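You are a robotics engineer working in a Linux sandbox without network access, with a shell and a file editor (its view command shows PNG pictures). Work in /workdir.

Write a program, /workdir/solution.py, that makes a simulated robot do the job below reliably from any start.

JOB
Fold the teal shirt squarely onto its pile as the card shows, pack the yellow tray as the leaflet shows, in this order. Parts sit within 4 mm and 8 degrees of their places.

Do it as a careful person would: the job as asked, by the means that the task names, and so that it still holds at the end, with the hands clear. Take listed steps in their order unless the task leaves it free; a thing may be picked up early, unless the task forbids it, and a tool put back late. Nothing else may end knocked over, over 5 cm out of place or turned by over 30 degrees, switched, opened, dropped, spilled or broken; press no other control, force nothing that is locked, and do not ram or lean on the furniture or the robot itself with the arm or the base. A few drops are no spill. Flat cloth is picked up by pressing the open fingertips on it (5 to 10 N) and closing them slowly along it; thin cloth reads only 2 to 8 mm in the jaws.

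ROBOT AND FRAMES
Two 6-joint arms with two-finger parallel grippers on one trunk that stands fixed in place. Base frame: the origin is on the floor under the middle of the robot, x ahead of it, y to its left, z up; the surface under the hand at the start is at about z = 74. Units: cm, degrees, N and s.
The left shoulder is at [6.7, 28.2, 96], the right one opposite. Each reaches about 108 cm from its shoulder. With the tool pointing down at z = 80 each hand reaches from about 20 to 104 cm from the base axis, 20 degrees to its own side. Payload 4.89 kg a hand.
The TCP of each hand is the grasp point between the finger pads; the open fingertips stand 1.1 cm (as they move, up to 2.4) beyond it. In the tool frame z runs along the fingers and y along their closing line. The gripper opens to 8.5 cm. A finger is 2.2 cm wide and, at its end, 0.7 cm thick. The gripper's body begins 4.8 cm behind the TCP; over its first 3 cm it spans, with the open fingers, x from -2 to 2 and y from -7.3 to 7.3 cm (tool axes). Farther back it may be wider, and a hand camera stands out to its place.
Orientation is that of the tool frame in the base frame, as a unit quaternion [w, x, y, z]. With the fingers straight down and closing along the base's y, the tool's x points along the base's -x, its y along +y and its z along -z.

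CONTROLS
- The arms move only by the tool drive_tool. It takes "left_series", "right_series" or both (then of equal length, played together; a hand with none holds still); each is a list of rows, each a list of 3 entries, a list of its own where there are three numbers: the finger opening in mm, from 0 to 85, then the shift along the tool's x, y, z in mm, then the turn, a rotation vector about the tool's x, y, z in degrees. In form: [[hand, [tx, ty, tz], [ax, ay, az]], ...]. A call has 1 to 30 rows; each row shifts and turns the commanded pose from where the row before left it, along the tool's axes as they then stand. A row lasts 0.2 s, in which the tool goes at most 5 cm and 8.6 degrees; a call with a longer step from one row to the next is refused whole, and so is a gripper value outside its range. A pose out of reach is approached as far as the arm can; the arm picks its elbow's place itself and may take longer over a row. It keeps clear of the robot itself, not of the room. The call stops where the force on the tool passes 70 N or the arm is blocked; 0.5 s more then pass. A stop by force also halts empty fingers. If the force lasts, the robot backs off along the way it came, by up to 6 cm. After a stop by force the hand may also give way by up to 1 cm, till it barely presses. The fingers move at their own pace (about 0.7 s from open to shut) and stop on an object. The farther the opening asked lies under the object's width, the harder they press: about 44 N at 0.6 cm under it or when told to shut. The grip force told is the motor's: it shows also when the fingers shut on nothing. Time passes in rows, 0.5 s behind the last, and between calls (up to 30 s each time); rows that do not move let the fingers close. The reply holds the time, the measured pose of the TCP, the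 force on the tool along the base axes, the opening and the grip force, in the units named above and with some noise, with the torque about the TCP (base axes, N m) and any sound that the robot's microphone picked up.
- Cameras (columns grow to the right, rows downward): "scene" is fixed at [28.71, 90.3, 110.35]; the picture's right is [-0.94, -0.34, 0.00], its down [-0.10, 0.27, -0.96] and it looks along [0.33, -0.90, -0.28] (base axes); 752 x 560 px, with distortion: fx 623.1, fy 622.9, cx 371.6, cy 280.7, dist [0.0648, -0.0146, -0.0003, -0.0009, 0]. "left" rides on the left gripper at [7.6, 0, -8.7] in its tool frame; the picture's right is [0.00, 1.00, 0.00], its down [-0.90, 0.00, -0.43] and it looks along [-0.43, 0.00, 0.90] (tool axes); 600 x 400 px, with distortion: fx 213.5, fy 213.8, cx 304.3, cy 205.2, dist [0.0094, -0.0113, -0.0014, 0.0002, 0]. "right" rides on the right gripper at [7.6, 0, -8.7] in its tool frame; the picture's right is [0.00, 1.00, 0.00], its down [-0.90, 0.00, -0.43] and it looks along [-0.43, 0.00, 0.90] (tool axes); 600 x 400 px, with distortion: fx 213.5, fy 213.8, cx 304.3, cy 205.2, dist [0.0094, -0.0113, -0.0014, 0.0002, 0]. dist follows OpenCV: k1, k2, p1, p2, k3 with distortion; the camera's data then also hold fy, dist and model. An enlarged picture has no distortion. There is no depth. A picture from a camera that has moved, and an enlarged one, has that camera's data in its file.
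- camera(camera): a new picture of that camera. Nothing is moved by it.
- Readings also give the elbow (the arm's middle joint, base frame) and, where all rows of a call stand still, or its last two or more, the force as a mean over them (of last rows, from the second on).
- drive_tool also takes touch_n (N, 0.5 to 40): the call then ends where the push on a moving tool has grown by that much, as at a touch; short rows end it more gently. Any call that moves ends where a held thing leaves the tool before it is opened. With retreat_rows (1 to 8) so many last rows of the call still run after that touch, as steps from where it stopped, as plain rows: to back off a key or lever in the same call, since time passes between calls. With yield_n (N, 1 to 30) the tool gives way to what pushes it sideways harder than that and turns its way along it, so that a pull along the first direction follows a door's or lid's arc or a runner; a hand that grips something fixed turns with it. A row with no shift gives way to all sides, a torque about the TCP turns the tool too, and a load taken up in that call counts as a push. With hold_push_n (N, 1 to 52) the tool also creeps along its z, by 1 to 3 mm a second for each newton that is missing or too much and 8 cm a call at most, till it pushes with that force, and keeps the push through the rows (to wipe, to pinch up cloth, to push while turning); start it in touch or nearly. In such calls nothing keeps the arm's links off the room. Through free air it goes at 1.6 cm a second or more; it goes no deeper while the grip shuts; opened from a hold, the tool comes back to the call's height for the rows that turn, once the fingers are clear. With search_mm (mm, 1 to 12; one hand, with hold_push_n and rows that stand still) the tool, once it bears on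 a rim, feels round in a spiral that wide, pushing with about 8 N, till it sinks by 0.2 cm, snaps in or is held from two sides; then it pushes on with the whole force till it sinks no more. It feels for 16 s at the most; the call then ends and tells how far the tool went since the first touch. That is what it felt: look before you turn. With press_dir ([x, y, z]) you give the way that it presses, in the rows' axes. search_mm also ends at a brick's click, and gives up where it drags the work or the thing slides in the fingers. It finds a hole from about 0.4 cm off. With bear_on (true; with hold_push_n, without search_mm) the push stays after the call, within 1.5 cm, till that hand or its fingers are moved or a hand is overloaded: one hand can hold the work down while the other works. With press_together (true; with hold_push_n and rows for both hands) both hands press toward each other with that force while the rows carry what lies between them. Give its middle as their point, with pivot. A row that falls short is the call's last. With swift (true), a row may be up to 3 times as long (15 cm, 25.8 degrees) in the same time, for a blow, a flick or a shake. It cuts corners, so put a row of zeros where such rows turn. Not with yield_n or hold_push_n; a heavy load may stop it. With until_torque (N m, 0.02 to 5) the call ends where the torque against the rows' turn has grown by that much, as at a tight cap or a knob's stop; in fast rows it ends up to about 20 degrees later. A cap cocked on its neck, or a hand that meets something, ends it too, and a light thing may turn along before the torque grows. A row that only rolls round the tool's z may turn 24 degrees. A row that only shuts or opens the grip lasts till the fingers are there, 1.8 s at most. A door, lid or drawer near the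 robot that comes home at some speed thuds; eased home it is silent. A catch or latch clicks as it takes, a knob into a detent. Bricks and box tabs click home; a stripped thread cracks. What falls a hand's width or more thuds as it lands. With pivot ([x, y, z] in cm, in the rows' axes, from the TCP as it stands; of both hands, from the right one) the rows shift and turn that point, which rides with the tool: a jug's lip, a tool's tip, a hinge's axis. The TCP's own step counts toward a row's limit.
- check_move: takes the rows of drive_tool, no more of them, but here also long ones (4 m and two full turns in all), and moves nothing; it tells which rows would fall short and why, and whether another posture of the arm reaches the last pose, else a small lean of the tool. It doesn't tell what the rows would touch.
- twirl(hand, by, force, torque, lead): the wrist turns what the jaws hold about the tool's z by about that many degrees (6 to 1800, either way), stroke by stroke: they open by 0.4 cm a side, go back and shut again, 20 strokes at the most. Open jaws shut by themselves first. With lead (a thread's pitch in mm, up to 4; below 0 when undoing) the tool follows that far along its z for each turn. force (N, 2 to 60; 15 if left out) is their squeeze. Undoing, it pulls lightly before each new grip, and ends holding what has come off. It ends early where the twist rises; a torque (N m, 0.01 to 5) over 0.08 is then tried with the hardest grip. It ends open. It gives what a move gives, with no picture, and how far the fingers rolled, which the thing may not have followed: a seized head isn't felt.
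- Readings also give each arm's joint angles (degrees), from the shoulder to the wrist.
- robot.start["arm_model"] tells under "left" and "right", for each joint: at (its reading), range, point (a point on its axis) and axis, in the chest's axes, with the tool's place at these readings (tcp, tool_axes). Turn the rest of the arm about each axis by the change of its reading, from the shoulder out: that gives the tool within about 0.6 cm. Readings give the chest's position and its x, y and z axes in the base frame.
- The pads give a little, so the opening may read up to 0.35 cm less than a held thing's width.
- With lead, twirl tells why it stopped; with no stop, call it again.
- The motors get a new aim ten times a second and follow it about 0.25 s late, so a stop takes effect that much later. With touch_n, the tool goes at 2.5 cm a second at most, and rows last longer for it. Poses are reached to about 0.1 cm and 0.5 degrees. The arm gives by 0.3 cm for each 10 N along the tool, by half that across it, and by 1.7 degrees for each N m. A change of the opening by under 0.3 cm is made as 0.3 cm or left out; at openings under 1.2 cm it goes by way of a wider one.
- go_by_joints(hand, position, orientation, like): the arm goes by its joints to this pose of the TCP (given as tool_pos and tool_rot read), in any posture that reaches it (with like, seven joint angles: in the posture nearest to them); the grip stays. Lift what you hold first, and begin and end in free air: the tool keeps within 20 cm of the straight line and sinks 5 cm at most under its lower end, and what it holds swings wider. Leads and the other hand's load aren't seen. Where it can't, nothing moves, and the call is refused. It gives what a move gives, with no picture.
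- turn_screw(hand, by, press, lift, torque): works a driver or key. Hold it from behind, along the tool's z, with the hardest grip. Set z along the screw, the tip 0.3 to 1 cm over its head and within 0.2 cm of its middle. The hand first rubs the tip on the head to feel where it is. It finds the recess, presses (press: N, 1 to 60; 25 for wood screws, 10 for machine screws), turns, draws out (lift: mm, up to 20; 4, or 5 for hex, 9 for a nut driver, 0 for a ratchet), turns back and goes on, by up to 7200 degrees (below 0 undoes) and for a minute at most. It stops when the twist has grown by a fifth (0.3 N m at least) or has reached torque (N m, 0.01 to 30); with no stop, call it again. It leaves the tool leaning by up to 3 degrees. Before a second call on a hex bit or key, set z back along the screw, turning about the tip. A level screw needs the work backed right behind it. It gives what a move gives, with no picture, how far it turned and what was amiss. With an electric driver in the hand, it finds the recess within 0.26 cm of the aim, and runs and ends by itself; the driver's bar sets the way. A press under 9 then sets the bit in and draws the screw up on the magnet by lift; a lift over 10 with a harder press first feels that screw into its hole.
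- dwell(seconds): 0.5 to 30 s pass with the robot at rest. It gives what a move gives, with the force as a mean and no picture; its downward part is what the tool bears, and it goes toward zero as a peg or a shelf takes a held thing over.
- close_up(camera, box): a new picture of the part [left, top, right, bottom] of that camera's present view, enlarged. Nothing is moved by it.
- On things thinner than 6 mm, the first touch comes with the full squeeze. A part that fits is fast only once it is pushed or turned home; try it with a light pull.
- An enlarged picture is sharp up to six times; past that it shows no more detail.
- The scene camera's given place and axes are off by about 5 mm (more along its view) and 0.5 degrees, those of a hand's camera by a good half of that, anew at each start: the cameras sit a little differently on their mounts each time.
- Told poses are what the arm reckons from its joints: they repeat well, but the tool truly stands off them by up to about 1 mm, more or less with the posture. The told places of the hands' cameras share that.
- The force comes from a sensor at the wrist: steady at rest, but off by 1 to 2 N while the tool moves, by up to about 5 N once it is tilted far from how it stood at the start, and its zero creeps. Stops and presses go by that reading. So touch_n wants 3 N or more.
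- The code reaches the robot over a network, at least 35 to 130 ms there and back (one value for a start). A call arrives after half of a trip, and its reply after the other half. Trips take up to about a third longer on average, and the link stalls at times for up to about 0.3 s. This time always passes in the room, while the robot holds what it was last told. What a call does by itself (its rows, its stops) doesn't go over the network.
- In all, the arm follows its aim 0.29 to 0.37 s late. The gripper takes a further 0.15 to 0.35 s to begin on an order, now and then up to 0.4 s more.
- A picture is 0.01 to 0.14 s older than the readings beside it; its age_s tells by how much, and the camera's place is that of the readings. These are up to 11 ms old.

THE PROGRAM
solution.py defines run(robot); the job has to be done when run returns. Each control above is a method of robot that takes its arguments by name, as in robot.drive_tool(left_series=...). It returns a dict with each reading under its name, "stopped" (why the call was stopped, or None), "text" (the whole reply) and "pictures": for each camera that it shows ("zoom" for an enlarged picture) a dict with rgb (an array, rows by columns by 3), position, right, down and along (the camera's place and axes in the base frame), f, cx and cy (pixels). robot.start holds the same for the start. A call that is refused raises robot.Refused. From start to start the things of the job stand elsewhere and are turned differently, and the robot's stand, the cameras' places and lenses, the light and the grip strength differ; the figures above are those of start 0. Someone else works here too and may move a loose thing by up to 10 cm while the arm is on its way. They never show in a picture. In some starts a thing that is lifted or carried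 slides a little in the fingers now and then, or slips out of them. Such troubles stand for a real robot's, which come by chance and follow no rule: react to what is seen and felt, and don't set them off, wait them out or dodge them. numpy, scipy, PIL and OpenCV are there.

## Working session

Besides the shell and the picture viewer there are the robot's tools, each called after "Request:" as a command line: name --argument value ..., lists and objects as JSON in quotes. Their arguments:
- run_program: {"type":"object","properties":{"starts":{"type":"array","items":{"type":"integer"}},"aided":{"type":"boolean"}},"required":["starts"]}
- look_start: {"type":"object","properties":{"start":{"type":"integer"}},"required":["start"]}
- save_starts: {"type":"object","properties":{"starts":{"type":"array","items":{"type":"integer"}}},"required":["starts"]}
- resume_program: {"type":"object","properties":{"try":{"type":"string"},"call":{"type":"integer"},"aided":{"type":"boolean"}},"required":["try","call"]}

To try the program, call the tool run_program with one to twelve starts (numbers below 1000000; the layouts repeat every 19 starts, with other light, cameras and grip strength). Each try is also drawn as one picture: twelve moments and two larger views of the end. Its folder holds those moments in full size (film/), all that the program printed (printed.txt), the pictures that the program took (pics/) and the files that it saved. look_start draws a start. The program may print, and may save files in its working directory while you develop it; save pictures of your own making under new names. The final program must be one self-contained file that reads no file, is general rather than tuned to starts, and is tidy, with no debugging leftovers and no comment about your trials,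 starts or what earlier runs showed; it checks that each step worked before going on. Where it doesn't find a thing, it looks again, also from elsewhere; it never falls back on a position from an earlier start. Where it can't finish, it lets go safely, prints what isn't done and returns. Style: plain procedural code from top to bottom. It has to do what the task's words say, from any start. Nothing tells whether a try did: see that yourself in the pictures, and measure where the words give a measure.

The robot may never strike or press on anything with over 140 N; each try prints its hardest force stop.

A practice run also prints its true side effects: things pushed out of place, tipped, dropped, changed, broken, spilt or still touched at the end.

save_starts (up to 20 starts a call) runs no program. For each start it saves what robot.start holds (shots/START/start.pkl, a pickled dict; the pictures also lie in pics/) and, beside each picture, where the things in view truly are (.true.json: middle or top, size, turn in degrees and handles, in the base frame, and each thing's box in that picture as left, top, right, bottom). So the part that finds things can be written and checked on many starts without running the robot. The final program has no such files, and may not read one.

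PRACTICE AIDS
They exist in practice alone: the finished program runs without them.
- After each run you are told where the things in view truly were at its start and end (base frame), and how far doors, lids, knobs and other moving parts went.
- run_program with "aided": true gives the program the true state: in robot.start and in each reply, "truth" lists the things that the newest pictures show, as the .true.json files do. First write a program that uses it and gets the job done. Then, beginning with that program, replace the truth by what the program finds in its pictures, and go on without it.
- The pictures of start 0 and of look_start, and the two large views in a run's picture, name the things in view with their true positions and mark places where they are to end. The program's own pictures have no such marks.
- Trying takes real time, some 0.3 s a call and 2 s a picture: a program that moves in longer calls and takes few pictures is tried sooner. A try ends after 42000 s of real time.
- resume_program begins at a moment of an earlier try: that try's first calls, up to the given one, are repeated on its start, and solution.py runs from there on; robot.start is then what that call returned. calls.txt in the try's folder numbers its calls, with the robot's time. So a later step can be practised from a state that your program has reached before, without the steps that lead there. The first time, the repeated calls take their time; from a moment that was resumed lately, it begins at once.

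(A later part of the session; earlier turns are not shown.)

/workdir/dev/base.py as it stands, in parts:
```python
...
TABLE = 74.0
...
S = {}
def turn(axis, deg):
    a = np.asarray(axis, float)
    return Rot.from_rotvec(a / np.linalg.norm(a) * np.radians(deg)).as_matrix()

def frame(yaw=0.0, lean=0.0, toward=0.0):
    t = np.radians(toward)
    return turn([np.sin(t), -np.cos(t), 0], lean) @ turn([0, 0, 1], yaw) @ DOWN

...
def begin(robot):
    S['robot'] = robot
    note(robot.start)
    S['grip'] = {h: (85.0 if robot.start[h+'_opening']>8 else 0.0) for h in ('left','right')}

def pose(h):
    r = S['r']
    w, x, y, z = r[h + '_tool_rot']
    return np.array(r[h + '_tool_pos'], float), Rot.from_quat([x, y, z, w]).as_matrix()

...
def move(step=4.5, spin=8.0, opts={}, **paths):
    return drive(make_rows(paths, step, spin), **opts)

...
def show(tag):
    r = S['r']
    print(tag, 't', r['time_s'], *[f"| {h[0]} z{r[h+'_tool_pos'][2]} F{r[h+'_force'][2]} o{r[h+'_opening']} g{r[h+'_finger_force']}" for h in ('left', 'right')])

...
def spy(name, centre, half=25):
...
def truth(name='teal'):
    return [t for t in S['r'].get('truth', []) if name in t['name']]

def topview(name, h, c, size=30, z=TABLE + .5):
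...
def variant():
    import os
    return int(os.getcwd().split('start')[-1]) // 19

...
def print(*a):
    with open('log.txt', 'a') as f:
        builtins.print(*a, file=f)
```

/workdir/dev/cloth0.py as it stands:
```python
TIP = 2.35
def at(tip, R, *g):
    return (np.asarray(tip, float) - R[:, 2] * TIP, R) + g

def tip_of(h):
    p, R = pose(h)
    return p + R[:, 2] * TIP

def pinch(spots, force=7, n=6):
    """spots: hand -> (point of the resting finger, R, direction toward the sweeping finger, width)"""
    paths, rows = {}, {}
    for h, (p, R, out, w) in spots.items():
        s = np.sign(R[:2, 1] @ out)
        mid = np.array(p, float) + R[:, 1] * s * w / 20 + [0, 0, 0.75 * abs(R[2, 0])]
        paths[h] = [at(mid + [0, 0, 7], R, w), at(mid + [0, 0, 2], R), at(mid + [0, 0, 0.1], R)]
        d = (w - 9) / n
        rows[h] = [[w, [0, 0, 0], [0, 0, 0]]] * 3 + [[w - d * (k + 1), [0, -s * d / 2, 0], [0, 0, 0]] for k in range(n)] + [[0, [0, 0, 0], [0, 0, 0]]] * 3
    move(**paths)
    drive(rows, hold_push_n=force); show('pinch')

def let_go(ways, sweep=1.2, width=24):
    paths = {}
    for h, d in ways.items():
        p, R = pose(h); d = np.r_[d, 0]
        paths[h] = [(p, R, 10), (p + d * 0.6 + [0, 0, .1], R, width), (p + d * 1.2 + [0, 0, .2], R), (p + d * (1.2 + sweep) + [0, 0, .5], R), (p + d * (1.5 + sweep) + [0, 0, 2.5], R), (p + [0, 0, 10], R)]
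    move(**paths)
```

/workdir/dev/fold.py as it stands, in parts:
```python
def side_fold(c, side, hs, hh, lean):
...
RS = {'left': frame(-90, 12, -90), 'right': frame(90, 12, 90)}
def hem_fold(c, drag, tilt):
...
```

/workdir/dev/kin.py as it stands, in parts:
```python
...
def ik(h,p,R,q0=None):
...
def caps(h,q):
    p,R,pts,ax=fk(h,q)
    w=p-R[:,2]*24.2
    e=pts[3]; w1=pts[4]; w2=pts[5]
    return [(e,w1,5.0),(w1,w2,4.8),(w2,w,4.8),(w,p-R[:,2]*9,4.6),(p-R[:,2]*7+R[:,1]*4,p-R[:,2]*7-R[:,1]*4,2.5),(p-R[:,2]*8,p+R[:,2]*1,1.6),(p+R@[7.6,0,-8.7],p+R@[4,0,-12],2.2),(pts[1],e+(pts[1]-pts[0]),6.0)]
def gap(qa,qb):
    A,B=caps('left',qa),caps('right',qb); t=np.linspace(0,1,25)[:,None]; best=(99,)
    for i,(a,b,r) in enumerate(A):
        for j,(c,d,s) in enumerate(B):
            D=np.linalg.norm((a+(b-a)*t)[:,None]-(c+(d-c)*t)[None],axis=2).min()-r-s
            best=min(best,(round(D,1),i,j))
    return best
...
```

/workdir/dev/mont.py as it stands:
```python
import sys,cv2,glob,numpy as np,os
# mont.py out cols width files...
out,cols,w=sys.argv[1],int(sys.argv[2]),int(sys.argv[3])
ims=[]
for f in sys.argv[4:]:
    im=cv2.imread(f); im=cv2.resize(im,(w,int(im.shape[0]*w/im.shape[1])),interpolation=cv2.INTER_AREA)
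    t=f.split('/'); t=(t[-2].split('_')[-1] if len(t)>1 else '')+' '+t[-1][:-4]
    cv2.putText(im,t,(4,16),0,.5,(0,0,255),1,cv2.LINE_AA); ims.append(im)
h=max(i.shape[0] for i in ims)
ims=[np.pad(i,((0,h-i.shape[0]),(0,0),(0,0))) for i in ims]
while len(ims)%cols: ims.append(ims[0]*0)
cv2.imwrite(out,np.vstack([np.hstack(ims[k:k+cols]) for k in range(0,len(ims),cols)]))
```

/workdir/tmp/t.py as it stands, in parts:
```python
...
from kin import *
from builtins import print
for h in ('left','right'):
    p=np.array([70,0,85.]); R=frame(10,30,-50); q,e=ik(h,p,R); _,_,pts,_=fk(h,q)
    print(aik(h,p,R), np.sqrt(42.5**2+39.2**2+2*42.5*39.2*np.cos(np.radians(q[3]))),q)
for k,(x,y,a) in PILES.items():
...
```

View /workdir/tmp/m.png

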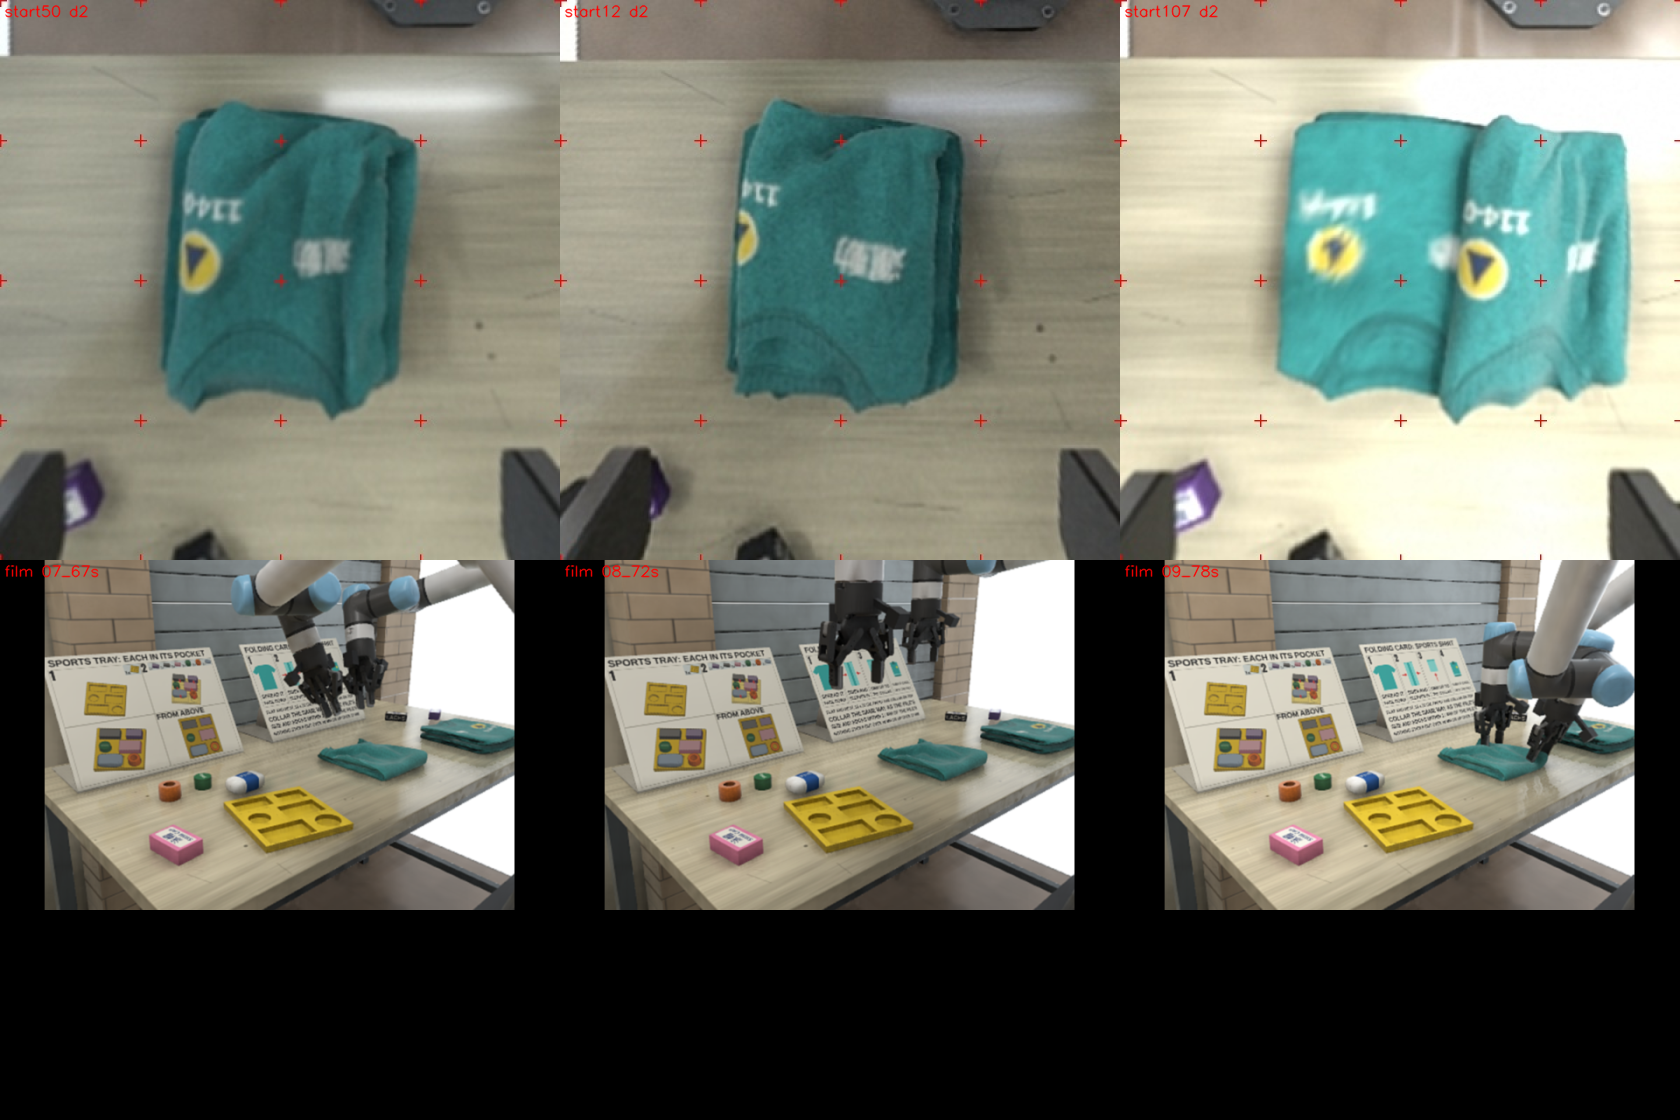

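```bash
cd /workdir/dev; python3 - <<'E'
s=open('kin.py').read()
s=s.replace("(pts[1],e+(pts[1]-pts[0]),6.0)]","(pts[1],e+(pts[1]-pts[0]),6.0),(p+R@[-5,0,-11],p+R@[0,0,-11],1.8)]")
s+="\nfrom builtins import print\ndef at(tip,R): return np.array(tip,float)-R[:,2]*2.35,R\n"
open('kin.py','w').write(s)
E
cat > ../tmp/t2.py <<'E'
import sys; sys.path.insert(0,'/workdir/dev')
from kin import *
for (x,y) in [(52,0),(62,-12),(58,6)]:
  print(x,y)
  for ll,lt,rl,rt in [(20,0,0,0),(30,0,0,0),(30,0,10,180),(30,-30,15,120),(35,-20,20,120),(40,-30,20,90),(45,0,0,0),(30,-45,30,100),(0,0,30,0),(15,-120,35,20)]:
    RL=frame(90,ll,lt); RR=frame(90,rl,rt)
    qa,ea=ik('left',*at([x,y-6.5,75],RL)); qb,eb=ik('right',*at([x,y+6.5,75],RR))
    print(' ',ll,lt,rl,rt,qa.round(),qb.round(),round(ea,1),round(eb,1),gap(qa,qb))
E
python3 ../tmp/t2.py | sed 's/np.float64//; s/  */ /g'
```

```text
52 0
 20 0 0 0 [ 40. 39. 0. 105. 160. 103. 128.] [ 35. 40. 0. 94. 134. 90. -55.] 0.0 0.0 ((-4.5), 2, 1)
 30 0 0 0 [ 43. 41. 0. 109. 173. 110. 129.] [ 35. 40. 0. 94. 134. 90. -55.] 0.0 0.0 ((-0.5), 2, 1)
 30 0 10 180 [ 43. 41. 0. 109. 173. 110. 129.] [ 33. 42. 0. 87. 121. 85. -58.] 0.0 0.0 ((1.6), 4, 6)
 30 -30 15 120 [ 36. 40. 0. 115. 185. 93. 125.] [ 29. 39. 0. 97. 136. 75. -61.] 0.0 0.0 ((-2.7), 4, 6)
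 35 -20 20 120 [ 39. 42. 0. 115. 191. 101. 126.] [ 27. 39. 0. 98. 136. 70. -63.] 0.0 0.0 ((-1.0), 4, 6)
 40 -30 20 90 [ 37. 44. 0. 119. 203. 94. 125.] [ 28. 37. 0. 106. 153. 72. -61.] 0.0 0.0 ((-2.7), 4, 6)
 45 0 0 0 [ 47. 48. 0. 111. 193. 121. 127.] [ 35. 40. 0. 94. 134. 90. -55.] 0.0 0.0 ((2.1), 4, 6)
 30 -45 30 100 [ 32. 39. 0. 116. 185. 84. 124.] [ 23. 39. 0. 107. 154. 61. -65.] 0.0 0.0 ((-3.5), 4, 3)
 0 0 30 0 [ 35. 40. 0. 94. 134. 90. 125.] [ 43. 41. 0. 109. 173. 110. -51.] 0.0 0.0 ((-0.5), 1, 2)
 15 -120 35 20 [ 29. 39. 0. 97. 136. 75. 119.] [ 39. 42. 0. 115. 191. 101. -54.] 0.0 0.0 ((-1.1), 4, 6)
62 -12
 20 0 0 0 [ 42. 54. 0. 73. 142. 103. 130.] [ 22. 40. 0. 94. 134. 90. -68.] 0.0 0.0 ((-6.0), 2, 1)
 30 0 0 0 [ 44. 55. 0. 78. 155. 110. 130.] [ 22. 40. 0. 94. 134. 90. -68.] 0.0 0.0 ((-1.6), 2, 1)
 30 0 10 180 [ 44. 55. 0. 78. 155. 110. 130.] [ 20. 43. 0. 86. 119. 87. -70.] 0.0 0.0 ((1.6), 4, 6)
 30 -30 15 120 [ 39. 52. 0. 86. 167. 95. 128.] [ 16. 40. 0. 94. 130. 75. -75.] 0.0 0.0 ((-2.9), 2, 1)
 35 -20 20 120 [ 42. 54. 0. 86. 173. 102. 128.] [ 14. 40. 0. 94. 128. 71. -77.] 0.0 0.0 ((-1.0), 4, 6)
 40 -30 20 90 [ 40. 54. 0. 90. 184. 96. 128.] [ 14. 38. 0. 103. 146. 71. -75.] 0.0 0.0 ((-2.7), 4, 6)
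 45 0 0 0 [ 48. 59. 0. 81. 174. 121. 128.] [ 22. 40. 0. 94. 134. 90. -68.] 0.0 0.0 ((2.1), 4, 6)
 30 -45 30 100 [ 36. 52. 0. 87. 168. 86. 128.] [ 10. 40. 0. 102. 141. 60. -80.] 0.0 0.0 ((-3.5), 4, 3)
 0 0 30 0 [ 38. 58. 0. 58. 116. 90. 128.] [ 27. 41. 0. 112. 180. 103. -66.] 0.0 0.0 ((-0.4), 1, 2)
 15 -120 35 20 [ 33. 56. 0. 63. 120. 75. 123.] [ 22. 42. 0. 118. 194. 91. -68.] 0.0 0.0 ((-1.1), 4, 6)
58 6
 20 0 0 0 [ 32. 39. 0. 106. 162. 100. 120.] [ 36. 49. 0. 76. 125. 90. -54.] 0.0 0.0 ((-4.4), 2, 1)
 30 0 0 0 [ 34. 41. 0. 110. 177. 106. 120.] [ 36. 49. 0. 76. 125. 90. -54.] 0.0 0.0 ((-0.5), 2, 1)
 30 0 10 180 [ 34. 41. 0. 110. 177. 106. 120.] [ 34. 52. 0. 68. 112. 84. -56.] 0.0 0.0 ((1.6), 4, 6)
 30 -30 15 120 [ 27. 40. 0. 115. 185. 89. 118.] [ 31. 48. 0. 80. 128. 75. -59.] 0.0 0.0 ((-2.7), 4, 6)
 35 -20 20 120 [ 30. 42. 0. 116. 193. 96. 118.] [ 29. 48. 0. 81. 128. 70. -61.] 0.0 0.0 ((-1.0), 4, 6)
 40 -30 20 90 [ 27. 44. 0. 119. 203. 88. 118.] [ 30. 45. 0. 90. 145. 73. -58.] 0.0 0.0 ((-2.7), 4, 6)
 45 0 0 0 [ 38. 48. 0. 113. 199. 116. 119.] [ 36. 49. 0. 76. 125. 90. -54.] 0.0 0.0 ((2.1), 4, 6)
 30 -45 30 100 [ 23. 39. 0. 116. 183. 79. 116.] [ 26. 46. 0. 91. 147. 61. -62.] 0.0 0.0 ((-3.5), 4, 3)
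 0 0 30 0 [ 28. 40. 0. 93. 133. 90. 118.] [ 43. 48. 0. 93. 164. 110. -51.] 0.0 0.0 ((-1.0), 1, 2)
 15 -120 35 20 [ 22. 40. 0. 95. 133. 75. 111.] [ 40. 48. 0. 100. 181. 101. -53.] 0.0 0.0 ((-1.1), 4, 6)
```

```bash
cd /workdir/dev; cat > e7.py <<'E'
def tipmove(paths, **kw):
    return move(**{h: [at(p, R) for p, R in v] for h, v in paths.items()}, **kw)

def ext(w):
    s = -0.093 + w / 114.3
    return 1.1 + 5.715 * (np.sqrt(1 - s * s) - 0.759)

def finger(p, R, w, inward):
    """pose that puts the lowest corner of the outer finger at p"""
    s = np.sign(R[:, 1] @ inward)
    return (np.array(p, float) + R[:, 1] * s * (w / 20 + 0.7) - R[:, 2] * ext(w) + [0, 0, 0.75 * abs(R[2, 0])], R, w)

def clamp(spots, force=6, n=7):
    """hand -> edge point, R, inward, depth, w0, slide"""
    go, work = {}, {}
    for h, (p, R, d, depth, w0, slide) in spots.items():
        p = np.array(p, float); d = np.array(d, float)
        a = p - d * 2.2
        go[h] = [finger(a + [0, 0, 7], R, w0, d), finger(a + [0, 0, 2], R, w0, d), finger(a + [0, 0, .1], R, w0, d)]
        path = [finger(a + [0, 0, .1], R, w0, d)] * 2
        path += [finger(a + d * slide * k + [0, 0, .1], R, w0, d) for k in (1/3, 2/3, 1)]
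        a = a + d * slide; b = p + d * (depth - 1.4)
        path += [finger(a + (b - a) * k + [0, 0, .1], R, w0 + (9 - w0) * k, d) for k in np.linspace(0, 1, n + 1)[1:]]
        path += [path[-1][:2] + (0,)] * 4
        work[h] = path
    move(**go)
    move(opts=dict(hold_push_n=force), **work); show('clamp')

def flip(x0, yc, pile, mode):
    ang = pile['yaw'] + 90
    P = np.r_[pile['centre'][:2], 78.2]
    X = lambda d: turn([1, 0, 0], -d)
    us = {'left': 3.0, 'right': 18.0}
    t0 = {'left': [12, 12, 12, 12][mode], 'right': [15, 25, 40, 45][mode]}
    B = {'left': frame(0, 20, 0), 'right': frame(0, 0, 0)}
    R0 = {h: X(-t0[h]) @ B[h] for h in us}
    ye = yc - 9.2
    depth = 2.8
    move(**{h: [at([x0 + us[h], ye + 1, 88], R0[h], 45)] for h in us})
    sp = {'left': ((x0 + us['left'], ye, TABLE), R0['left'], (0, 1, 0), depth, 45, 0),
          'right': ((x0 + us['right'], ye, TABLE), R0['right'], (0, 1, 0), depth, [45, 48, 55, 55][mode], [0, 0, 3.6, 3.6][mode])}
    if mode < 3:
        clamp(sp)
    else:
        clamp({'left': sp['left']})
        p, R = pose('left'); move(left=[(p + [0, 1, 6], R)])
        clamp({'right': sp['right']})
    L = 18.4 - depth + 1
    a = {h: tip_of(h) for h in us}
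    Z = lambda k: turn([0, 0, 1], ang * k)
    c0 = np.array([x0 + 11.5, ye + depth, 74.6]); off = {h: np.array([a[h][0] - c0[0], 0, 0]) for h in us}
    top = P + Z(1) @ [0, -9.2, L + 1.5]
    way = []
    for k in np.linspace(0, 1, 7)[1:]:
        way.append((c0 + [0, 7 * k, (top[2] - c0[2]) * k], 0, .35 * k))
    if mode == 3: way = way[1:]
    c1 = way[-1][0]
    n = int(np.linalg.norm(top - c1) / 3) + 1
    for k in np.linspace(0, 1, n + 1)[1:]:
        k = .5 * k + .5 * (.5 - .5 * np.cos(np.pi * k))
        way.append((c1 + (top - c1) * k, k, .35 + .45 * k))
    m = len(way)
    for k in np.linspace(0, 1, 10)[1:]:
        way.append((P + Z(1) @ [0, -9.2 + (L - .5) * k, 1.8 + (L - 1.3) * (1 - k ** 1.4)], 1, .8 + .2 * k))
    def go(way):
        tipmove({h: [(c + Z(k) @ off[h], Z(k) @ X(-t0[h] + (55 + t0[h]) * t) @ B[h]) for c, k, t in way] for h in us}, step=5, spin=8.5)
    go(way[:m]); spy('d1', top - [0, 0, 8], 22); go(way[m:])
    show('laid')
    e = Z(1)[:, 1]
    paths = {}
    for h in us:
        p, R = pose(h)
        paths[h] = [(p, R, 12), (p, R, 26), (p, R), (p, R), (p + e * 2, R), (p + e * 4, R), (p + e * 6 + [0, 0, 1], R), (p + e * 10 + [0, 0, 9], R)]
    move(**paths)
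    move(left=[(pose('left')[0] + [0, 25, 8], frame(), 85)])
    move(right=[(pose('right')[0] + [0, 0, 8], frame(), 85)])
    return P

def endflip(x0, yc, v, tilt, back):
    vs = {'left': v, 'right': -v}
    Y = lambda d: turn([0, 1, 0], d)
    depth = 2.8; L = 21
    move(**{h: [at([x0, yc + vs[h] * 2.5, 92], RS[h], 45)] for h in vs})
    clamp({h: ((x0, yc + vs[h], TABLE), Y(-tilt) @ RS[h], (1, 0, 0), depth, 45, 0) for h in vs})
    paths = {}
    for h in vs:
        paths[h] = [([x0 + depth + 8 * k, yc + vs[h], 75 + (L + 1) * k], Y(-tilt * (1 - k)) @ RS[h]) for k in np.linspace(0, 1, 8)[1:]]
        paths[h] += [([x0 + depth + 8 - 14 * k, yc + vs[h], 76 + L], RS[h]) for k in np.linspace(0, 1, 7)[1:]]
    tipmove(paths)
    spy('d1', np.array([x0, yc, 85]), 22)
    tipmove({h: [([x0 + depth - 6 + 23 * k, yc + vs[h], 75.8 + (L - 1) * (1 - k ** 1.3)], Y(25 * k) @ RS[h]) for k in np.linspace(0, 1, 13)[1:]] for h in vs})
    let_go({h: (1, 0) for h in vs}, 2.0)
    move(left=[(pose('left')[0]+[0,10,6],pose('left')[1]),([x0,yc+35,100],frame(),85)], right=[(pose('right')[0]+[0,-5,6],pose('right')[1]),([x0+8,yc,103],frame(),85)])
    topview('d2','right',(x0+11,yc),20,76.5)

def final(name, P):
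    move(right=[(P - [3, 0, -28], frame(), 85)])
    topview(name, 'right', P, 20, 80.5)

def run(robot):
    begin(robot); S['scene']=robot.start['pictures']['scene']
    V=variant()
    c=truth()[0]['centre'][:2]; xc, yc = c
    pile=dict(centre=(56.6,-36.4),yaw=-93)
    side_fold(c,1,'left','right',0)
    F=frame(0,0,0)
    move(left=[([xc-15,yc+30,95],F)],right=[([xc-25,yc-30,95],F)])
    side_fold(c,-1,'right','left',0)
    move(left=[([xc-20,yc+25,95],F)],right=[([xc,yc-25,95],F)])
    drag=14
    hem_fold(c,drag,20)
    x0 = xc - drag - 1.6
    move(left=[(pose('left')[0]+[0,10,6],pose('left')[1]),([x0,yc+35,100],F,85)], right=[(pose('right')[0]+[0,-5,6],pose('right')[1]),([x0+8,yc,103],F,85)])
    topview('d0','right',(x0+11,yc),20,76.5)
    if V<8:
        move(right=[([x0+22,yc-10,98],F)])
        final('d2',flip(x0,yc,pile,V%4))
    else:
        endflip(x0,yc,[6.2,7.2][V%2],[8,20][V//2%2],0)
E
cat base.py cloth0.py fold.py e7.py > ../solution.py
cat > ../tmp/t2.py <<'E'
import sys; sys.path.insert(0,'/workdir/dev')
from kin import *
X = lambda d: turn([1, 0, 0], -d)
for tr in (15,25,40,45):
    qa,ea=ik('left',*at([54.8,-6.5,75],X(-12)@frame(0,20,0))); qb,eb=ik('right',*at([69.8,-6.5,75],X(-tr)@frame()))
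    print(qa.round(),qb.round(),round(ea,2),round(eb,2),gap(qa,qb))
E
python3 ../tmp/t2.py
```

```text
[ 42.  43.   0.  94. 145. 112.  38.] [ 13.  44.   0.  88. 136.  75.  14.] 0.0 0.0 (np.float64(4.0), 8, 6)
[ 42.  43.   0.  94. 145. 112.  38.] [ 10.  44.   0.  92. 140.  65.  10.] 0.0 0.0 (np.float64(4.4), 8, 6)
[ 42.  43.   0.  94. 145. 112.  38.] [  4.  46.   0.  95. 145.  50.   6.] 0.0 0.0 (np.float64(5.7), 3, 6)
[ 42.  43.   0.  94. 145. 112.  38.] [  3.  47.   0.  96. 146.  45.   4.] 0.0 0.0 (np.float64(6.1), 3, 6)
```

Request:
run_program --starts '[12,31,50,69,107,126,164,183,202,221]' --aided true

```text
start 12: the program ran to its end; ended at 103 s after 31 calls; force stops 0; side effects: none; picture: runs/010_start12/film.png
truly, at the start (base frame, cm): teal sports shirt middle [67.4, 0.0, 74.2], its own corners (two of the hem, then the upper outer ends) [[44.2, -16.7, 74.2], [44.3, 16.6, 74.2], [78.9, 25.2, 74.3], [78.9, -25.3, 74.3]], the middle of its top edge [87.7, 0.0, 74.2], 100% lying open; sports tray middle [54.2, 35.5, 74.6], turned -104.0 degrees; sock roll middle [69.5, 33.0, 75.7], turned -87.0 degrees; wristband middle [76.2, 47.0, 75.6], turned -166.0 degrees; pin tin middle [76.7, 39.0, 75.3], turned 173.0 degrees; swim cap box middle [57.2, 56.2, 75.3], turned 8.0 degrees; lace packet middle [83.7, -42.2, 75.2], turned -150.0 degrees; whistle box middle [76.5, -54.4, 75.3], turned -66.0 degrees; folded sports shirt middle [56.6, -36.4, 77.1], turned -93.0 degrees; folded sports shirt middle [56.5, -36.4, 75.0], turned -96.0 degrees; tray leaflet middle [99.8, 38.8, 87.3], turned -91.0 degrees
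truly, at the end (base frame, cm): teal sports shirt middle [55.5, -36.7, 79.9], its own corners (two of the hem, then the upper outer ends) [[65.3, -34.2, 79.7], [66.2, -36.0, 78.3], [60.1, -41.0, 80.1], [57.5, -43.2, 80.4]], the middle of its top edge [65.9, -38.9, 79.4], 24% lying open; sports tray middle [54.2, 35.5, 74.6], turned -104.0 degrees; sock roll middle [69.5, 33.0, 75.7], turned -87.0 degrees; wristband middle [76.2, 47.0, 75.6], turned -166.0 degrees; pin tin middle [76.7, 39.0, 75.3], turned 173.0 degrees; swim cap box middle [57.2, 56.2, 75.3], turned 8.0 degrees; lace packet middle [83.7, -42.2, 75.2], turned -150.0 degrees; whistle box middle [76.5, -54.4, 75.3], turned -66.0 degrees; folded sports shirt middle [56.6, -36.4, 77.1], turned -93.0 degrees; folded sports shirt middle [56.5, -36.4, 75.0], turned -96.0 degrees

start 31: the program ran to its end; ended at 95 s after 31 calls; force stops 0; side effects: none; picture: runs/010_start31/film.png
truly, at the start (base frame, cm): teal sports shirt middle [67.4, 0.0, 74.2], its own corners (two of the hem, then the upper outer ends) [[44.2, -16.7, 74.2], [44.3, 16.6, 74.2], [78.9, 25.2, 74.3], [78.9, -25.3, 74.3]], the middle of its top edge [87.7, 0.0, 74.2], 100% lying open; sports tray middle [54.2, 35.5, 74.6], turned -104.0 degrees; sock roll middle [69.5, 33.0, 75.7], turned -87.0 degrees; wristband middle [76.2, 47.0, 75.6], turned -166.0 degrees; pin tin middle [76.7, 39.0, 75.3], turned 173.0 degrees; swim cap box middle [57.2, 56.2, 75.3], turned 8.0 degrees; lace packet middle [83.7, -42.2, 75.2], turned -150.0 degrees; whistle box middle [76.5, -54.4, 75.3], turned -66.0 degrees; folded sports shirt middle [56.6, -36.4, 77.1], turned -93.0 degrees; folded sports shirt middle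 [56.5, -36.4, 75.0], turned -96.0 degrees; folding card middle [100.4, -14.0, 87.3], turned -90.0 degrees
truly, at the end (base frame, cm): teal sports shirt middle [55.0, -35.8, 79.7], its own corners (two of the hem, then the upper outer ends) [[65.1, -33.8, 79.0], [64.8, -35.8, 78.3], [57.3, -40.0, 79.7], [57.9, -41.5, 81.0]], the middle of its top edge [66.0, -36.6, 78.7], 25% lying open; sports tray middle [54.2, 35.5, 74.6], turned -104.0 degrees; sock roll middle [69.5, 33.0, 75.7], turned -87.0 degrees; wristband middle [76.2, 47.0, 75.6], turned -166.0 degrees; pin tin middle [76.7, 39.0, 75.3], turned 173.0 degrees; swim cap box middle [57.2, 56.2, 75.3], turned 8.0 degrees; lace packet middle [83.7, -42.2, 75.2], turned -150.0 degrees; whistle box middle [76.5, -54.4, 75.3], turned -66.0 degrees; folded sports shirt middle [56.6, -36.4, 77.1], turned -93.0 degrees; folded sports shirt middle [56.5, -36.4, 75.0], turned -96.0 degrees

start 50: the program ran to its end; ended at 93 s after 31 calls; force stops 0; side effects: none; picture: runs/010_start50/film.png
truly, at the start (base frame, cm): teal sports shirt middle [67.4, 0.0, 74.2], its own corners (two of the hem, then the upper outer ends) [[44.2, -16.7, 74.2], [44.3, 16.6, 74.2], [78.9, 25.2, 74.3], [78.9, -25.3, 74.3]], the middle of its top edge [87.7, 0.0, 74.2], 100% lying open; sports tray middle [54.2, 35.5, 74.6], turned -104.0 degrees; sock roll middle [69.5, 33.0, 75.7], turned -87.0 degrees; wristband middle [76.2, 47.0, 75.6], turned -166.0 degrees; pin tin middle [76.7, 39.0, 75.3], turned 173.0 degrees; swim cap box middle [57.2, 56.2, 75.3], turned 8.0 degrees; lace packet middle [83.7, -42.2, 75.2], turned -150.0 degrees; whistle box middle [76.5, -54.4, 75.3], turned -66.0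 degrees; folded sports shirt middle [56.6, -36.4, 77.1], turned -93.0 degrees; folded sports shirt middle [56.5, -36.4, 75.0], turned -96.0 degrees
truly, at the end (base frame, cm): teal sports shirt middle [55.9, -35.1, 79.6], its own corners (two of the hem, then the upper outer ends) [[66.3, -34.0, 79.4], [66.6, -35.8, 78.4], [59.3, -36.9, 79.7], [57.8, -40.6, 80.3]], the middle of its top edge [66.6, -36.0, 79.4], 25% lying open; sports tray middle [54.2, 35.5, 74.6], turned -104.0 degrees; sock roll middle [69.5, 33.0, 75.7], turned -87.0 degrees; wristband middle [76.2, 47.0, 75.6], turned -166.0 degrees; pin tin middle [76.7, 39.0, 75.3], turned 173.0 degrees; swim cap box middle [57.2, 56.2, 75.3], turned 8.0 degrees; lace packet middle [83.7, -42.2, 75.2], turned -150.0 degrees; whistle box middle [76.5, -54.4, 75.3], turned -66.0 degrees; folded sports shirt middle [56.6, -36.4, 77.1], turned -93.0 degrees; folded sports shirt middle [56.5, -36.4, 75.0], turned -96.0 degrees

start 69: the program ran to its end; ended at 109 s after 34 calls; force stops 0; side effects: none; picture: runs/010_start69/film.png
truly, at the start (base frame, cm): teal sports shirt middle [67.4, 0.0, 74.2], its own corners (two of the hem, then the upper outer ends) [[44.2, -16.7, 74.2], [44.3, 16.6, 74.2], [78.9, 25.2, 74.3], [78.9, -25.3, 74.3]], the middle of its top edge [87.7, 0.0, 74.2], 100% lying open; sports tray middle [54.2, 35.5, 74.6], turned -104.0 degrees; sock roll middle [69.5, 33.0, 75.7], turned -87.0 degrees; wristband middle [76.2, 47.0, 75.6], turned -166.0 degrees; pin tin middle [76.7, 39.0, 75.3], turned 173.0 degrees; swim cap box middle [57.2, 56.2, 75.3], turned 8.0 degrees; lace packet middle [83.7, -42.2, 75.2], turned -150.0 degrees; whistle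 box middle [76.5, -54.4, 75.3], turned -66.0 degrees; folded sports shirt middle [56.6, -36.4, 77.1], turned -93.0 degrees; folded sports shirt middle [56.5, -36.4, 75.0], turned -96.0 degrees
truly, at the end (base frame, cm): teal sports shirt middle [54.0, -35.6, 79.7], its own corners (two of the hem, then the upper outer ends) [[63.9, -32.9, 79.1], [64.2, -35.2, 78.3], [58.9, -37.0, 79.5], [57.3, -40.9, 80.1]], the middle of its top edge [64.2, -40.1, 79.5], 25% lying open; sports tray middle [54.2, 35.5, 74.6], turned -104.0 degrees; sock roll middle [69.5, 33.0, 75.7], turned -87.0 degrees; wristband middle [76.2, 47.0, 75.6], turned -166.0 degrees; pin tin middle [76.7, 39.0, 75.3], turned 173.0 degrees; swim cap box middle [57.2, 56.2, 75.3], turned 8.0 degrees; lace packet middle [83.7, -42.2, 75.2], turned -150.0 degrees; whistle box middle [76.5, -54.4, 75.3], turned -66.0 degrees; folded sports shirt middle [56.6, -36.4, 77.1], turned -93.0 degrees; folded sports shirt middle [56.5, -36.4, 75.0], turned -96.0 degrees

start 107: the program ran to its end; ended at 102 s after 31 calls; force stops 0; side effects: none; picture: runs/010_start107/film.png
truly, at the start (base frame, cm): teal sports shirt middle [67.4, 0.0, 74.2], its own corners (two of the hem, then the upper outer ends) [[44.2, -16.7, 74.2], [44.3, 16.6, 74.2], [78.9, 25.2, 74.3], [78.9, -25.3, 74.3]], the middle of its top edge [87.7, 0.0, 74.2], 100% lying open; sports tray middle [54.2, 35.5, 74.6], turned -104.0 degrees; sock roll middle [69.5, 33.0, 75.7], turned -87.0 degrees; wristband middle [76.2, 47.0, 75.6], turned -166.0 degrees; pin tin middle [76.7, 39.0, 75.3], turned 173.0 degrees; swim cap box middle [57.2, 56.2, 75.3], turned 8.0 degrees; lace packet middle [83.7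, -42.2, 75.2], turned -150.0 degrees; whistle box middle [76.5, -54.4, 75.3], turned -66.0 degrees; folded sports shirt middle [56.6, -36.4, 77.1], turned -93.0 degrees; folded sports shirt middle [56.5, -36.4, 75.0], turned -96.0 degrees
truly, at the end (base frame, cm): teal sports shirt middle [55.4, -35.9, 79.9], its own corners (two of the hem, then the upper outer ends) [[65.9, -34.0, 80.2], [65.1, -34.0, 78.3], [62.4, -35.7, 78.7], [57.7, -42.3, 78.9]], the middle of its top edge [66.0, -39.3, 79.4], 24% lying open; sports tray middle [54.2, 35.5, 74.6], turned -104.0 degrees; sock roll middle [69.5, 33.0, 75.7], turned -87.0 degrees; wristband middle [76.2, 47.0, 75.6], turned -166.0 degrees; pin tin middle [76.7, 39.0, 75.3], turned 173.0 degrees; swim cap box middle [57.2, 56.2, 75.3], turned 8.0 degrees; lace packet middle [83.7, -42.2, 75.2], turned -150.0 degrees; whistle box middle [76.5, -54.4, 75.3], turned -66.0 degrees; folded sports shirt middle [56.6, -36.4, 77.1], turned -93.0 degrees; folded sports shirt middle [56.5, -36.4, 75.0], turned -96.0 degrees

start 126: the program ran to its end; ended at 93 s after 31 calls; force stops 0; side effects: none; picture: runs/010_start126/film.png
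truly, at the start (base frame, cm): teal sports shirt middle [67.4, 0.0, 74.2], its own corners (two of the hem, then the upper outer ends) [[44.3, -16.7, 74.2], [44.3, 16.6, 74.2], [78.9, 25.2, 74.3], [78.9, -25.2, 74.3]], the middle of its top edge [87.7, 0.0, 74.2], 100% lying open; sports tray middle [54.1, 35.6, 74.6], turned -104.0 degrees; sock roll middle [69.5, 33.0, 75.7], turned -87.0 degrees; wristband middle [76.2, 47.0, 75.6], turned -166.0 degrees; pin tin middle [76.7, 39.0, 75.3], turned 173.0 degrees; swim cap box middle [57.1, 56.2, 75.3], turned 8.0 degrees; lace packet middle [83.7, -42.2, 75.2], turned -150.0 degrees; whistle box middle [76.5, -54.3, 75.3], turned -66.0 degrees; folded sports shirt middle [56.7, -36.4, 77.1], turned -93.0 degrees; folded sports shirt middle [56.5, -36.3, 75.0], turned -96.0 degrees; tray leaflet middle [99.8, 38.9, 87.3], turned -91.0 degrees
truly, at the end (base frame, cm): teal sports shirt middle [54.7, -35.2, 79.7], its own corners (two of the hem, then the upper outer ends) [[64.9, -28.5, 79.4], [65.6, -34.3, 78.3], [61.3, -37.5, 79.4], [55.8, -42.2, 79.6]], the middle of its top edge [65.0, -41.2, 79.7], 25% lying open; sports tray middle [54.1, 35.6, 74.6], turned -104.0 degrees; sock roll middle [69.5, 33.0, 75.7], turned -87.0 degrees; wristband middle [76.2, 47.0, 75.6], turned -166.0 degrees; pin tin middle [76.7, 39.0, 75.3], turned 173.0 degrees; swim cap box middle [57.1, 56.2, 75.3], turned 8.0 degrees; lace packet middle [83.7, -42.2, 75.2], turned -150.0 degrees; whistle box middle [76.5, -54.3, 75.3], turned -66.0 degrees; folded sports shirt middle [56.7, -36.4, 77.1], turned -93.0 degrees; folded sports shirt middle [56.5, -36.3, 75.0], turned -96.0 degrees

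start 164: the program ran to its end; ended at 90 s after 28 calls; force stops 0; side effects: none; picture: runs/010_start164/film.png
truly, at the start (base frame, cm): teal sports shirt middle [67.4, 0.0, 74.2], its own corners (two of the hem, then the upper outer ends) [[44.2, -16.7, 74.2], [44.3, 16.6, 74.2], [78.9, 25.2, 74.3], [78.9, -25.3, 74.3]], the middle of its top edge [87.7, 0.0, 74.2], 100% lying open; sports tray middle [54.2, 35.5, 74.6], turned -104.0 degrees; sock roll middle [69.5, 33.0, 75.7], turned -87.0 degrees; wristband middle [76.2, 47.0, 75.6], turned -166.0 degrees; pin tin middle [76.7, 39.0, 75.3], turned 173.0 degrees; swim cap box middle [57.2, 56.2, 75.3], turned 8.0 degrees; lace packet middle [83.7, -42.2, 75.2], turned -150.0 degrees; whistle box middle [76.5, -54.4, 75.3], turned -66.0 degrees; folded sports shirt middle [56.6, -36.4, 77.1], turned -93.0 degrees; folded sports shirt middle [56.5, -36.4, 75.0], turned -96.0 degrees
truly, at the end (base frame, cm): teal sports shirt middle [64.0, 0.2, 75.4], its own corners (two of the hem, then the upper outer ends) [[57.8, -7.0, 74.5], [55.2, 4.5, 75.5], [58.0, -1.6, 74.9], [59.1, 4.0, 76.4]], the middle of its top edge [52.4, 0.9, 74.2], 29% lying open; sports tray middle [54.2, 35.5, 74.6], turned -104.0 degrees; sock roll middle [69.5, 33.0, 75.7], turned -87.0 degrees; wristband middle [76.2, 47.0, 75.6], turned -166.0 degrees; pin tin middle [76.7, 39.0, 75.3], turned 173.0 degrees; swim cap box middle [57.2, 56.2, 75.3], turned 8.0 degrees; lace packet middle [83.7, -42.2, 75.2], turned -150.0 degrees; whistle box middle [76.5, -54.4, 75.3], turned -66.0 degrees; folded sports shirt middle [56.6, -36.4, 77.1], turned -93.0 degrees

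start 183: the program ran to its end; ended at 89 s after 28 calls; force stops 0; side effects: none; picture: runs/010_start183/film.png
truly, at the start (base frame, cm): teal sports shirt middle [67.4, 0.0, 74.2], its own corners (two of the hem, then the upper outer ends) [[44.2, -16.7, 74.2], [44.3, 16.6, 74.2], [78.9, 25.2, 74.3], [78.9, -25.3, 74.3]], the middle of its top edge [87.7, 0.0, 74.2], 100% lying open; sports tray middle [54.2, 35.5, 74.6], turned -104.0 degrees; sock roll middle [69.5, 33.0, 75.7], turned -87.0 degrees; wristband middle [76.2, 47.0, 75.6], turned -166.0 degrees; pin tin middle [76.7, 39.0, 75.3], turned 173.0 degrees; swim cap box middle [57.2, 56.2, 75.3], turned 8.0 degrees; lace packet middle [83.7, -42.2, 75.2], turned -150.0 degrees; whistle box middle [76.5, -54.4, 75.3], turned -66.0 degrees; folded sports shirt middle [56.6, -36.4, 77.1], turned -93.0 degrees; folded sports shirt middle [56.5, -36.4, 75.0], turned -96.0 degrees; folding card middle [100.4, -14.0, 87.3], turned -90.0 degrees; tray leaflet middle [99.8, 38.8, 87.3], turned -91.0 degrees
truly, at the end (base frame, cm): teal sports shirt middle [63.6, 0.2, 75.4], its own corners (two of the hem, then the upper outer ends) [[55.8, -7.2, 74.8], [55.7, 4.3, 74.8], [57.4, -3.4, 76.1], [57.6, 3.1, 74.8]], the middle of its top edge [51.4, 2.3, 74.2], 29% lying open; sports tray middle [54.2, 35.5, 74.6], turned -104.0 degrees; sock roll middle [69.5, 33.0, 75.7], turned -87.0 degrees; wristband middle [76.2, 47.0, 75.6], turned -166.0 degrees; pin tin middle [76.7, 39.0, 75.3], turned 173.0 degrees; swim cap box middle [57.2, 56.2, 75.3], turned 8.0 degrees; lace packet middle [83.7, -42.2, 75.2], turned -150.0 degrees; whistle box middle [76.5, -54.4, 75.3], turned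 -66.0 degrees

start 202: the program ran to its end; ended at 88 s after 28 calls; force stops 0; side effects: none; picture: runs/010_start202/film.png
truly, at the start (base frame, cm): teal sports shirt middle [67.4, 0.0, 74.2], its own corners (two of the hem, then the upper outer ends) [[44.2, -16.7, 74.2], [44.3, 16.6, 74.2], [78.9, 25.2, 74.3], [78.9, -25.3, 74.3]], the middle of its top edge [87.7, 0.0, 74.2], 100% lying open; sports tray middle [54.2, 35.5, 74.6], turned -104.0 degrees; sock roll middle [69.5, 33.0, 75.7], turned -87.0 degrees; wristband middle [76.2, 47.0, 75.6], turned -166.0 degrees; pin tin middle [76.7, 39.0, 75.3], turned 173.0 degrees; swim cap box middle [57.2, 56.2, 75.3], turned 8.0 degrees; lace packet middle [83.7, -42.2, 75.2], turned -150.0 degrees; whistle box middle [76.5, -54.4, 75.3], turned -66.0 degrees; folded sports shirt middle [56.6, -36.4, 77.1], turned -93.0 degrees; folded sports shirt middle [56.5, -36.4, 75.0], turned -96.0 degrees
truly, at the end (base frame, cm): teal sports shirt middle [63.1, -0.1, 75.3], its own corners (two of the hem, then the upper outer ends) [[55.9, -6.3, 74.4], [55.8, 5.1, 74.2], [57.0, -3.3, 75.2], [58.2, 3.9, 76.0]], the middle of its top edge [50.8, 0.6, 74.2], 30% lying open; sports tray middle [54.2, 35.5, 74.6], turned -104.0 degrees; sock roll middle [69.5, 33.0, 75.7], turned -87.0 degrees; wristband middle [76.2, 47.0, 75.6], turned -166.0 degrees; pin tin middle [76.7, 39.0, 75.3], turned 173.0 degrees; swim cap box middle [57.2, 56.2, 75.3], turned 8.0 degrees; lace packet middle [83.7, -42.2, 75.2], turned -150.0 degrees; whistle box middle [76.5, -54.4, 75.3], turned -66.0 degrees; folded sports shirt middle [56.6, -36.4, 77.1], turned -93.0 degrees

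start 221: the program ran to its end; ended at 92 s after 28 calls; force stops 0; side effects: none; picture: runs/010_start221/film.png
truly, at the start (base frame, cm): teal sports shirt middle [67.4, 0.0, 74.2], its own corners (two of the hem, then the upper outer ends) [[44.2, -16.7, 74.2], [44.3, 16.6, 74.2], [78.9, 25.2, 74.3], [78.9, -25.3, 74.3]], the middle of its top edge [87.7, 0.0, 74.2], 100% lying open; sports tray middle [54.2, 35.5, 74.6], turned -104.0 degrees; sock roll middle [69.5, 33.0, 75.7], turned -87.0 degrees; wristband middle [76.2, 47.0, 75.6], turned -166.0 degrees; pin tin middle [76.7, 39.0, 75.3], turned 173.0 degrees; swim cap box middle [57.2, 56.2, 75.3], turned 8.0 degrees; lace packet middle [83.7, -42.2, 75.2], turned -150.0 degrees; whistle box middle [76.5, -54.4, 75.3], turned -66.0 degrees; folded sports shirt middle [56.6, -36.4, 77.1], turned -93.0 degrees; folded sports shirt middle [56.5, -36.4, 75.0], turned -96.0 degrees; folding card middle [100.4, -14.0, 87.3], turned -90.0 degrees
truly, at the end (base frame, cm): teal sports shirt middle [62.9, 0.3, 75.3], its own corners (two of the hem, then the upper outer ends) [[55.3, -6.1, 74.4], [55.6, 6.2, 74.2], [56.4, -2.0, 74.7], [58.0, 3.5, 75.1]], the middle of its top edge [51.0, 1.6, 74.2], 31% lying open; sports tray middle [54.2, 35.5, 74.6], turned -104.0 degrees; sock roll middle [69.5, 33.0, 75.7], turned -87.0 degrees; wristband middle [76.2, 47.0, 75.6], turned -166.0 degrees; pin tin middle [76.7, 39.0, 75.3], turned 173.0 degrees; swim cap box middle [57.2, 56.2, 75.3], turned 8.0 degrees; lace packet middle [83.7, -42.2, 75.2], turned -150.0 degrees; whistle box middle [76.5, -54.4, 75.3], turned -66.0 degrees; folded sports shirt middle [56.6, -36.4,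 77.1], turned -93.0 degrees
```

```bash
cd /workdir; f=""; for s in 12 31 50 69 107 126 164 183 202 221; do f="$f runs/010_start$s/d2.jpg"; done; for s in 12 31 50 69 126 164 183 202; do f="$f runs/010_start$s/d1.jpg"; done; python3 dev/mont.py tmp/m.png 6 320 $f; for s in 12 31 50 69 107 126 164 202; do cut -c1-150 runs/010_start$s/log.txt | grep -v '^d[0-9]' | tail -n +4; done
```

```text
clamp t 85.1 | l z77.16 F7.3 o0.38 g32.8 | r z77.03 F5.8 o0.61 g16.4
laid t 93.1 | l z81.18 F-0.3 o0.35 g33.1 | r z81.42 F0.7 o0.35 g32.9
clamp t 77.1 | l z77.27 F6.9 o0.73 g21.4 | r z77.06 F7.4 o0.8 g27.8
laid t 84.9 | l z81.27 F-1.3 o0.63 g18.7 | r z81.24 F0.3 o0.73 g24.9
clamp t 74.9 | l z77.18 F7.6 o0.7 g17.2 | r z76.6 F6.7 o0.85 g17.9
laid t 83.0 | l z81.26 F-1.1 o0.63 g15.0 | r z81.33 F0.6 o0.7 g14.9
clamp t 77.2 | l z77.22 F6.8 o0.73 g14.5 | r z89.64 F0.5 o4.55 g0.1
clamp t 86.5 | l z82.91 F-0.4 o0.64 g12.3 | r z76.56 F7.3 o0.55 g23.4
laid t 94.3 | l z81.28 F1.4 o0.48 g24.4 | r z81.27 F-2.0 o0.55 g23.1
clamp t 76.8 | l z77.13 F6.3 o0.81 g3.7 | r z76.92 F7.6 o0.67 g20.8
laid t 86.0 | l z81.24 F2.6 o0.37 g33.7 | r z81.37 F1.4 o0.44 g39.6
clamp t 74.1 | l z77.14 F6.0 o0.62 g20.0 | r z76.49 F5.0 o0.86 g4.9
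laid t 82.0 | l z81.23 F1.0 o0.59 g18.3 | r z81.2 F-0.7 o0.82 g3.3
clamp t 77.1 | l z77.37 F7.3 o0.73 g17.9 | r z77.17 F7.0 o0.8 g17.6
clamp t 74.6 | l z77.11 F7.1 o0.67 g26.6 | r z77.23 F7.0 o0.64 g25.0
```

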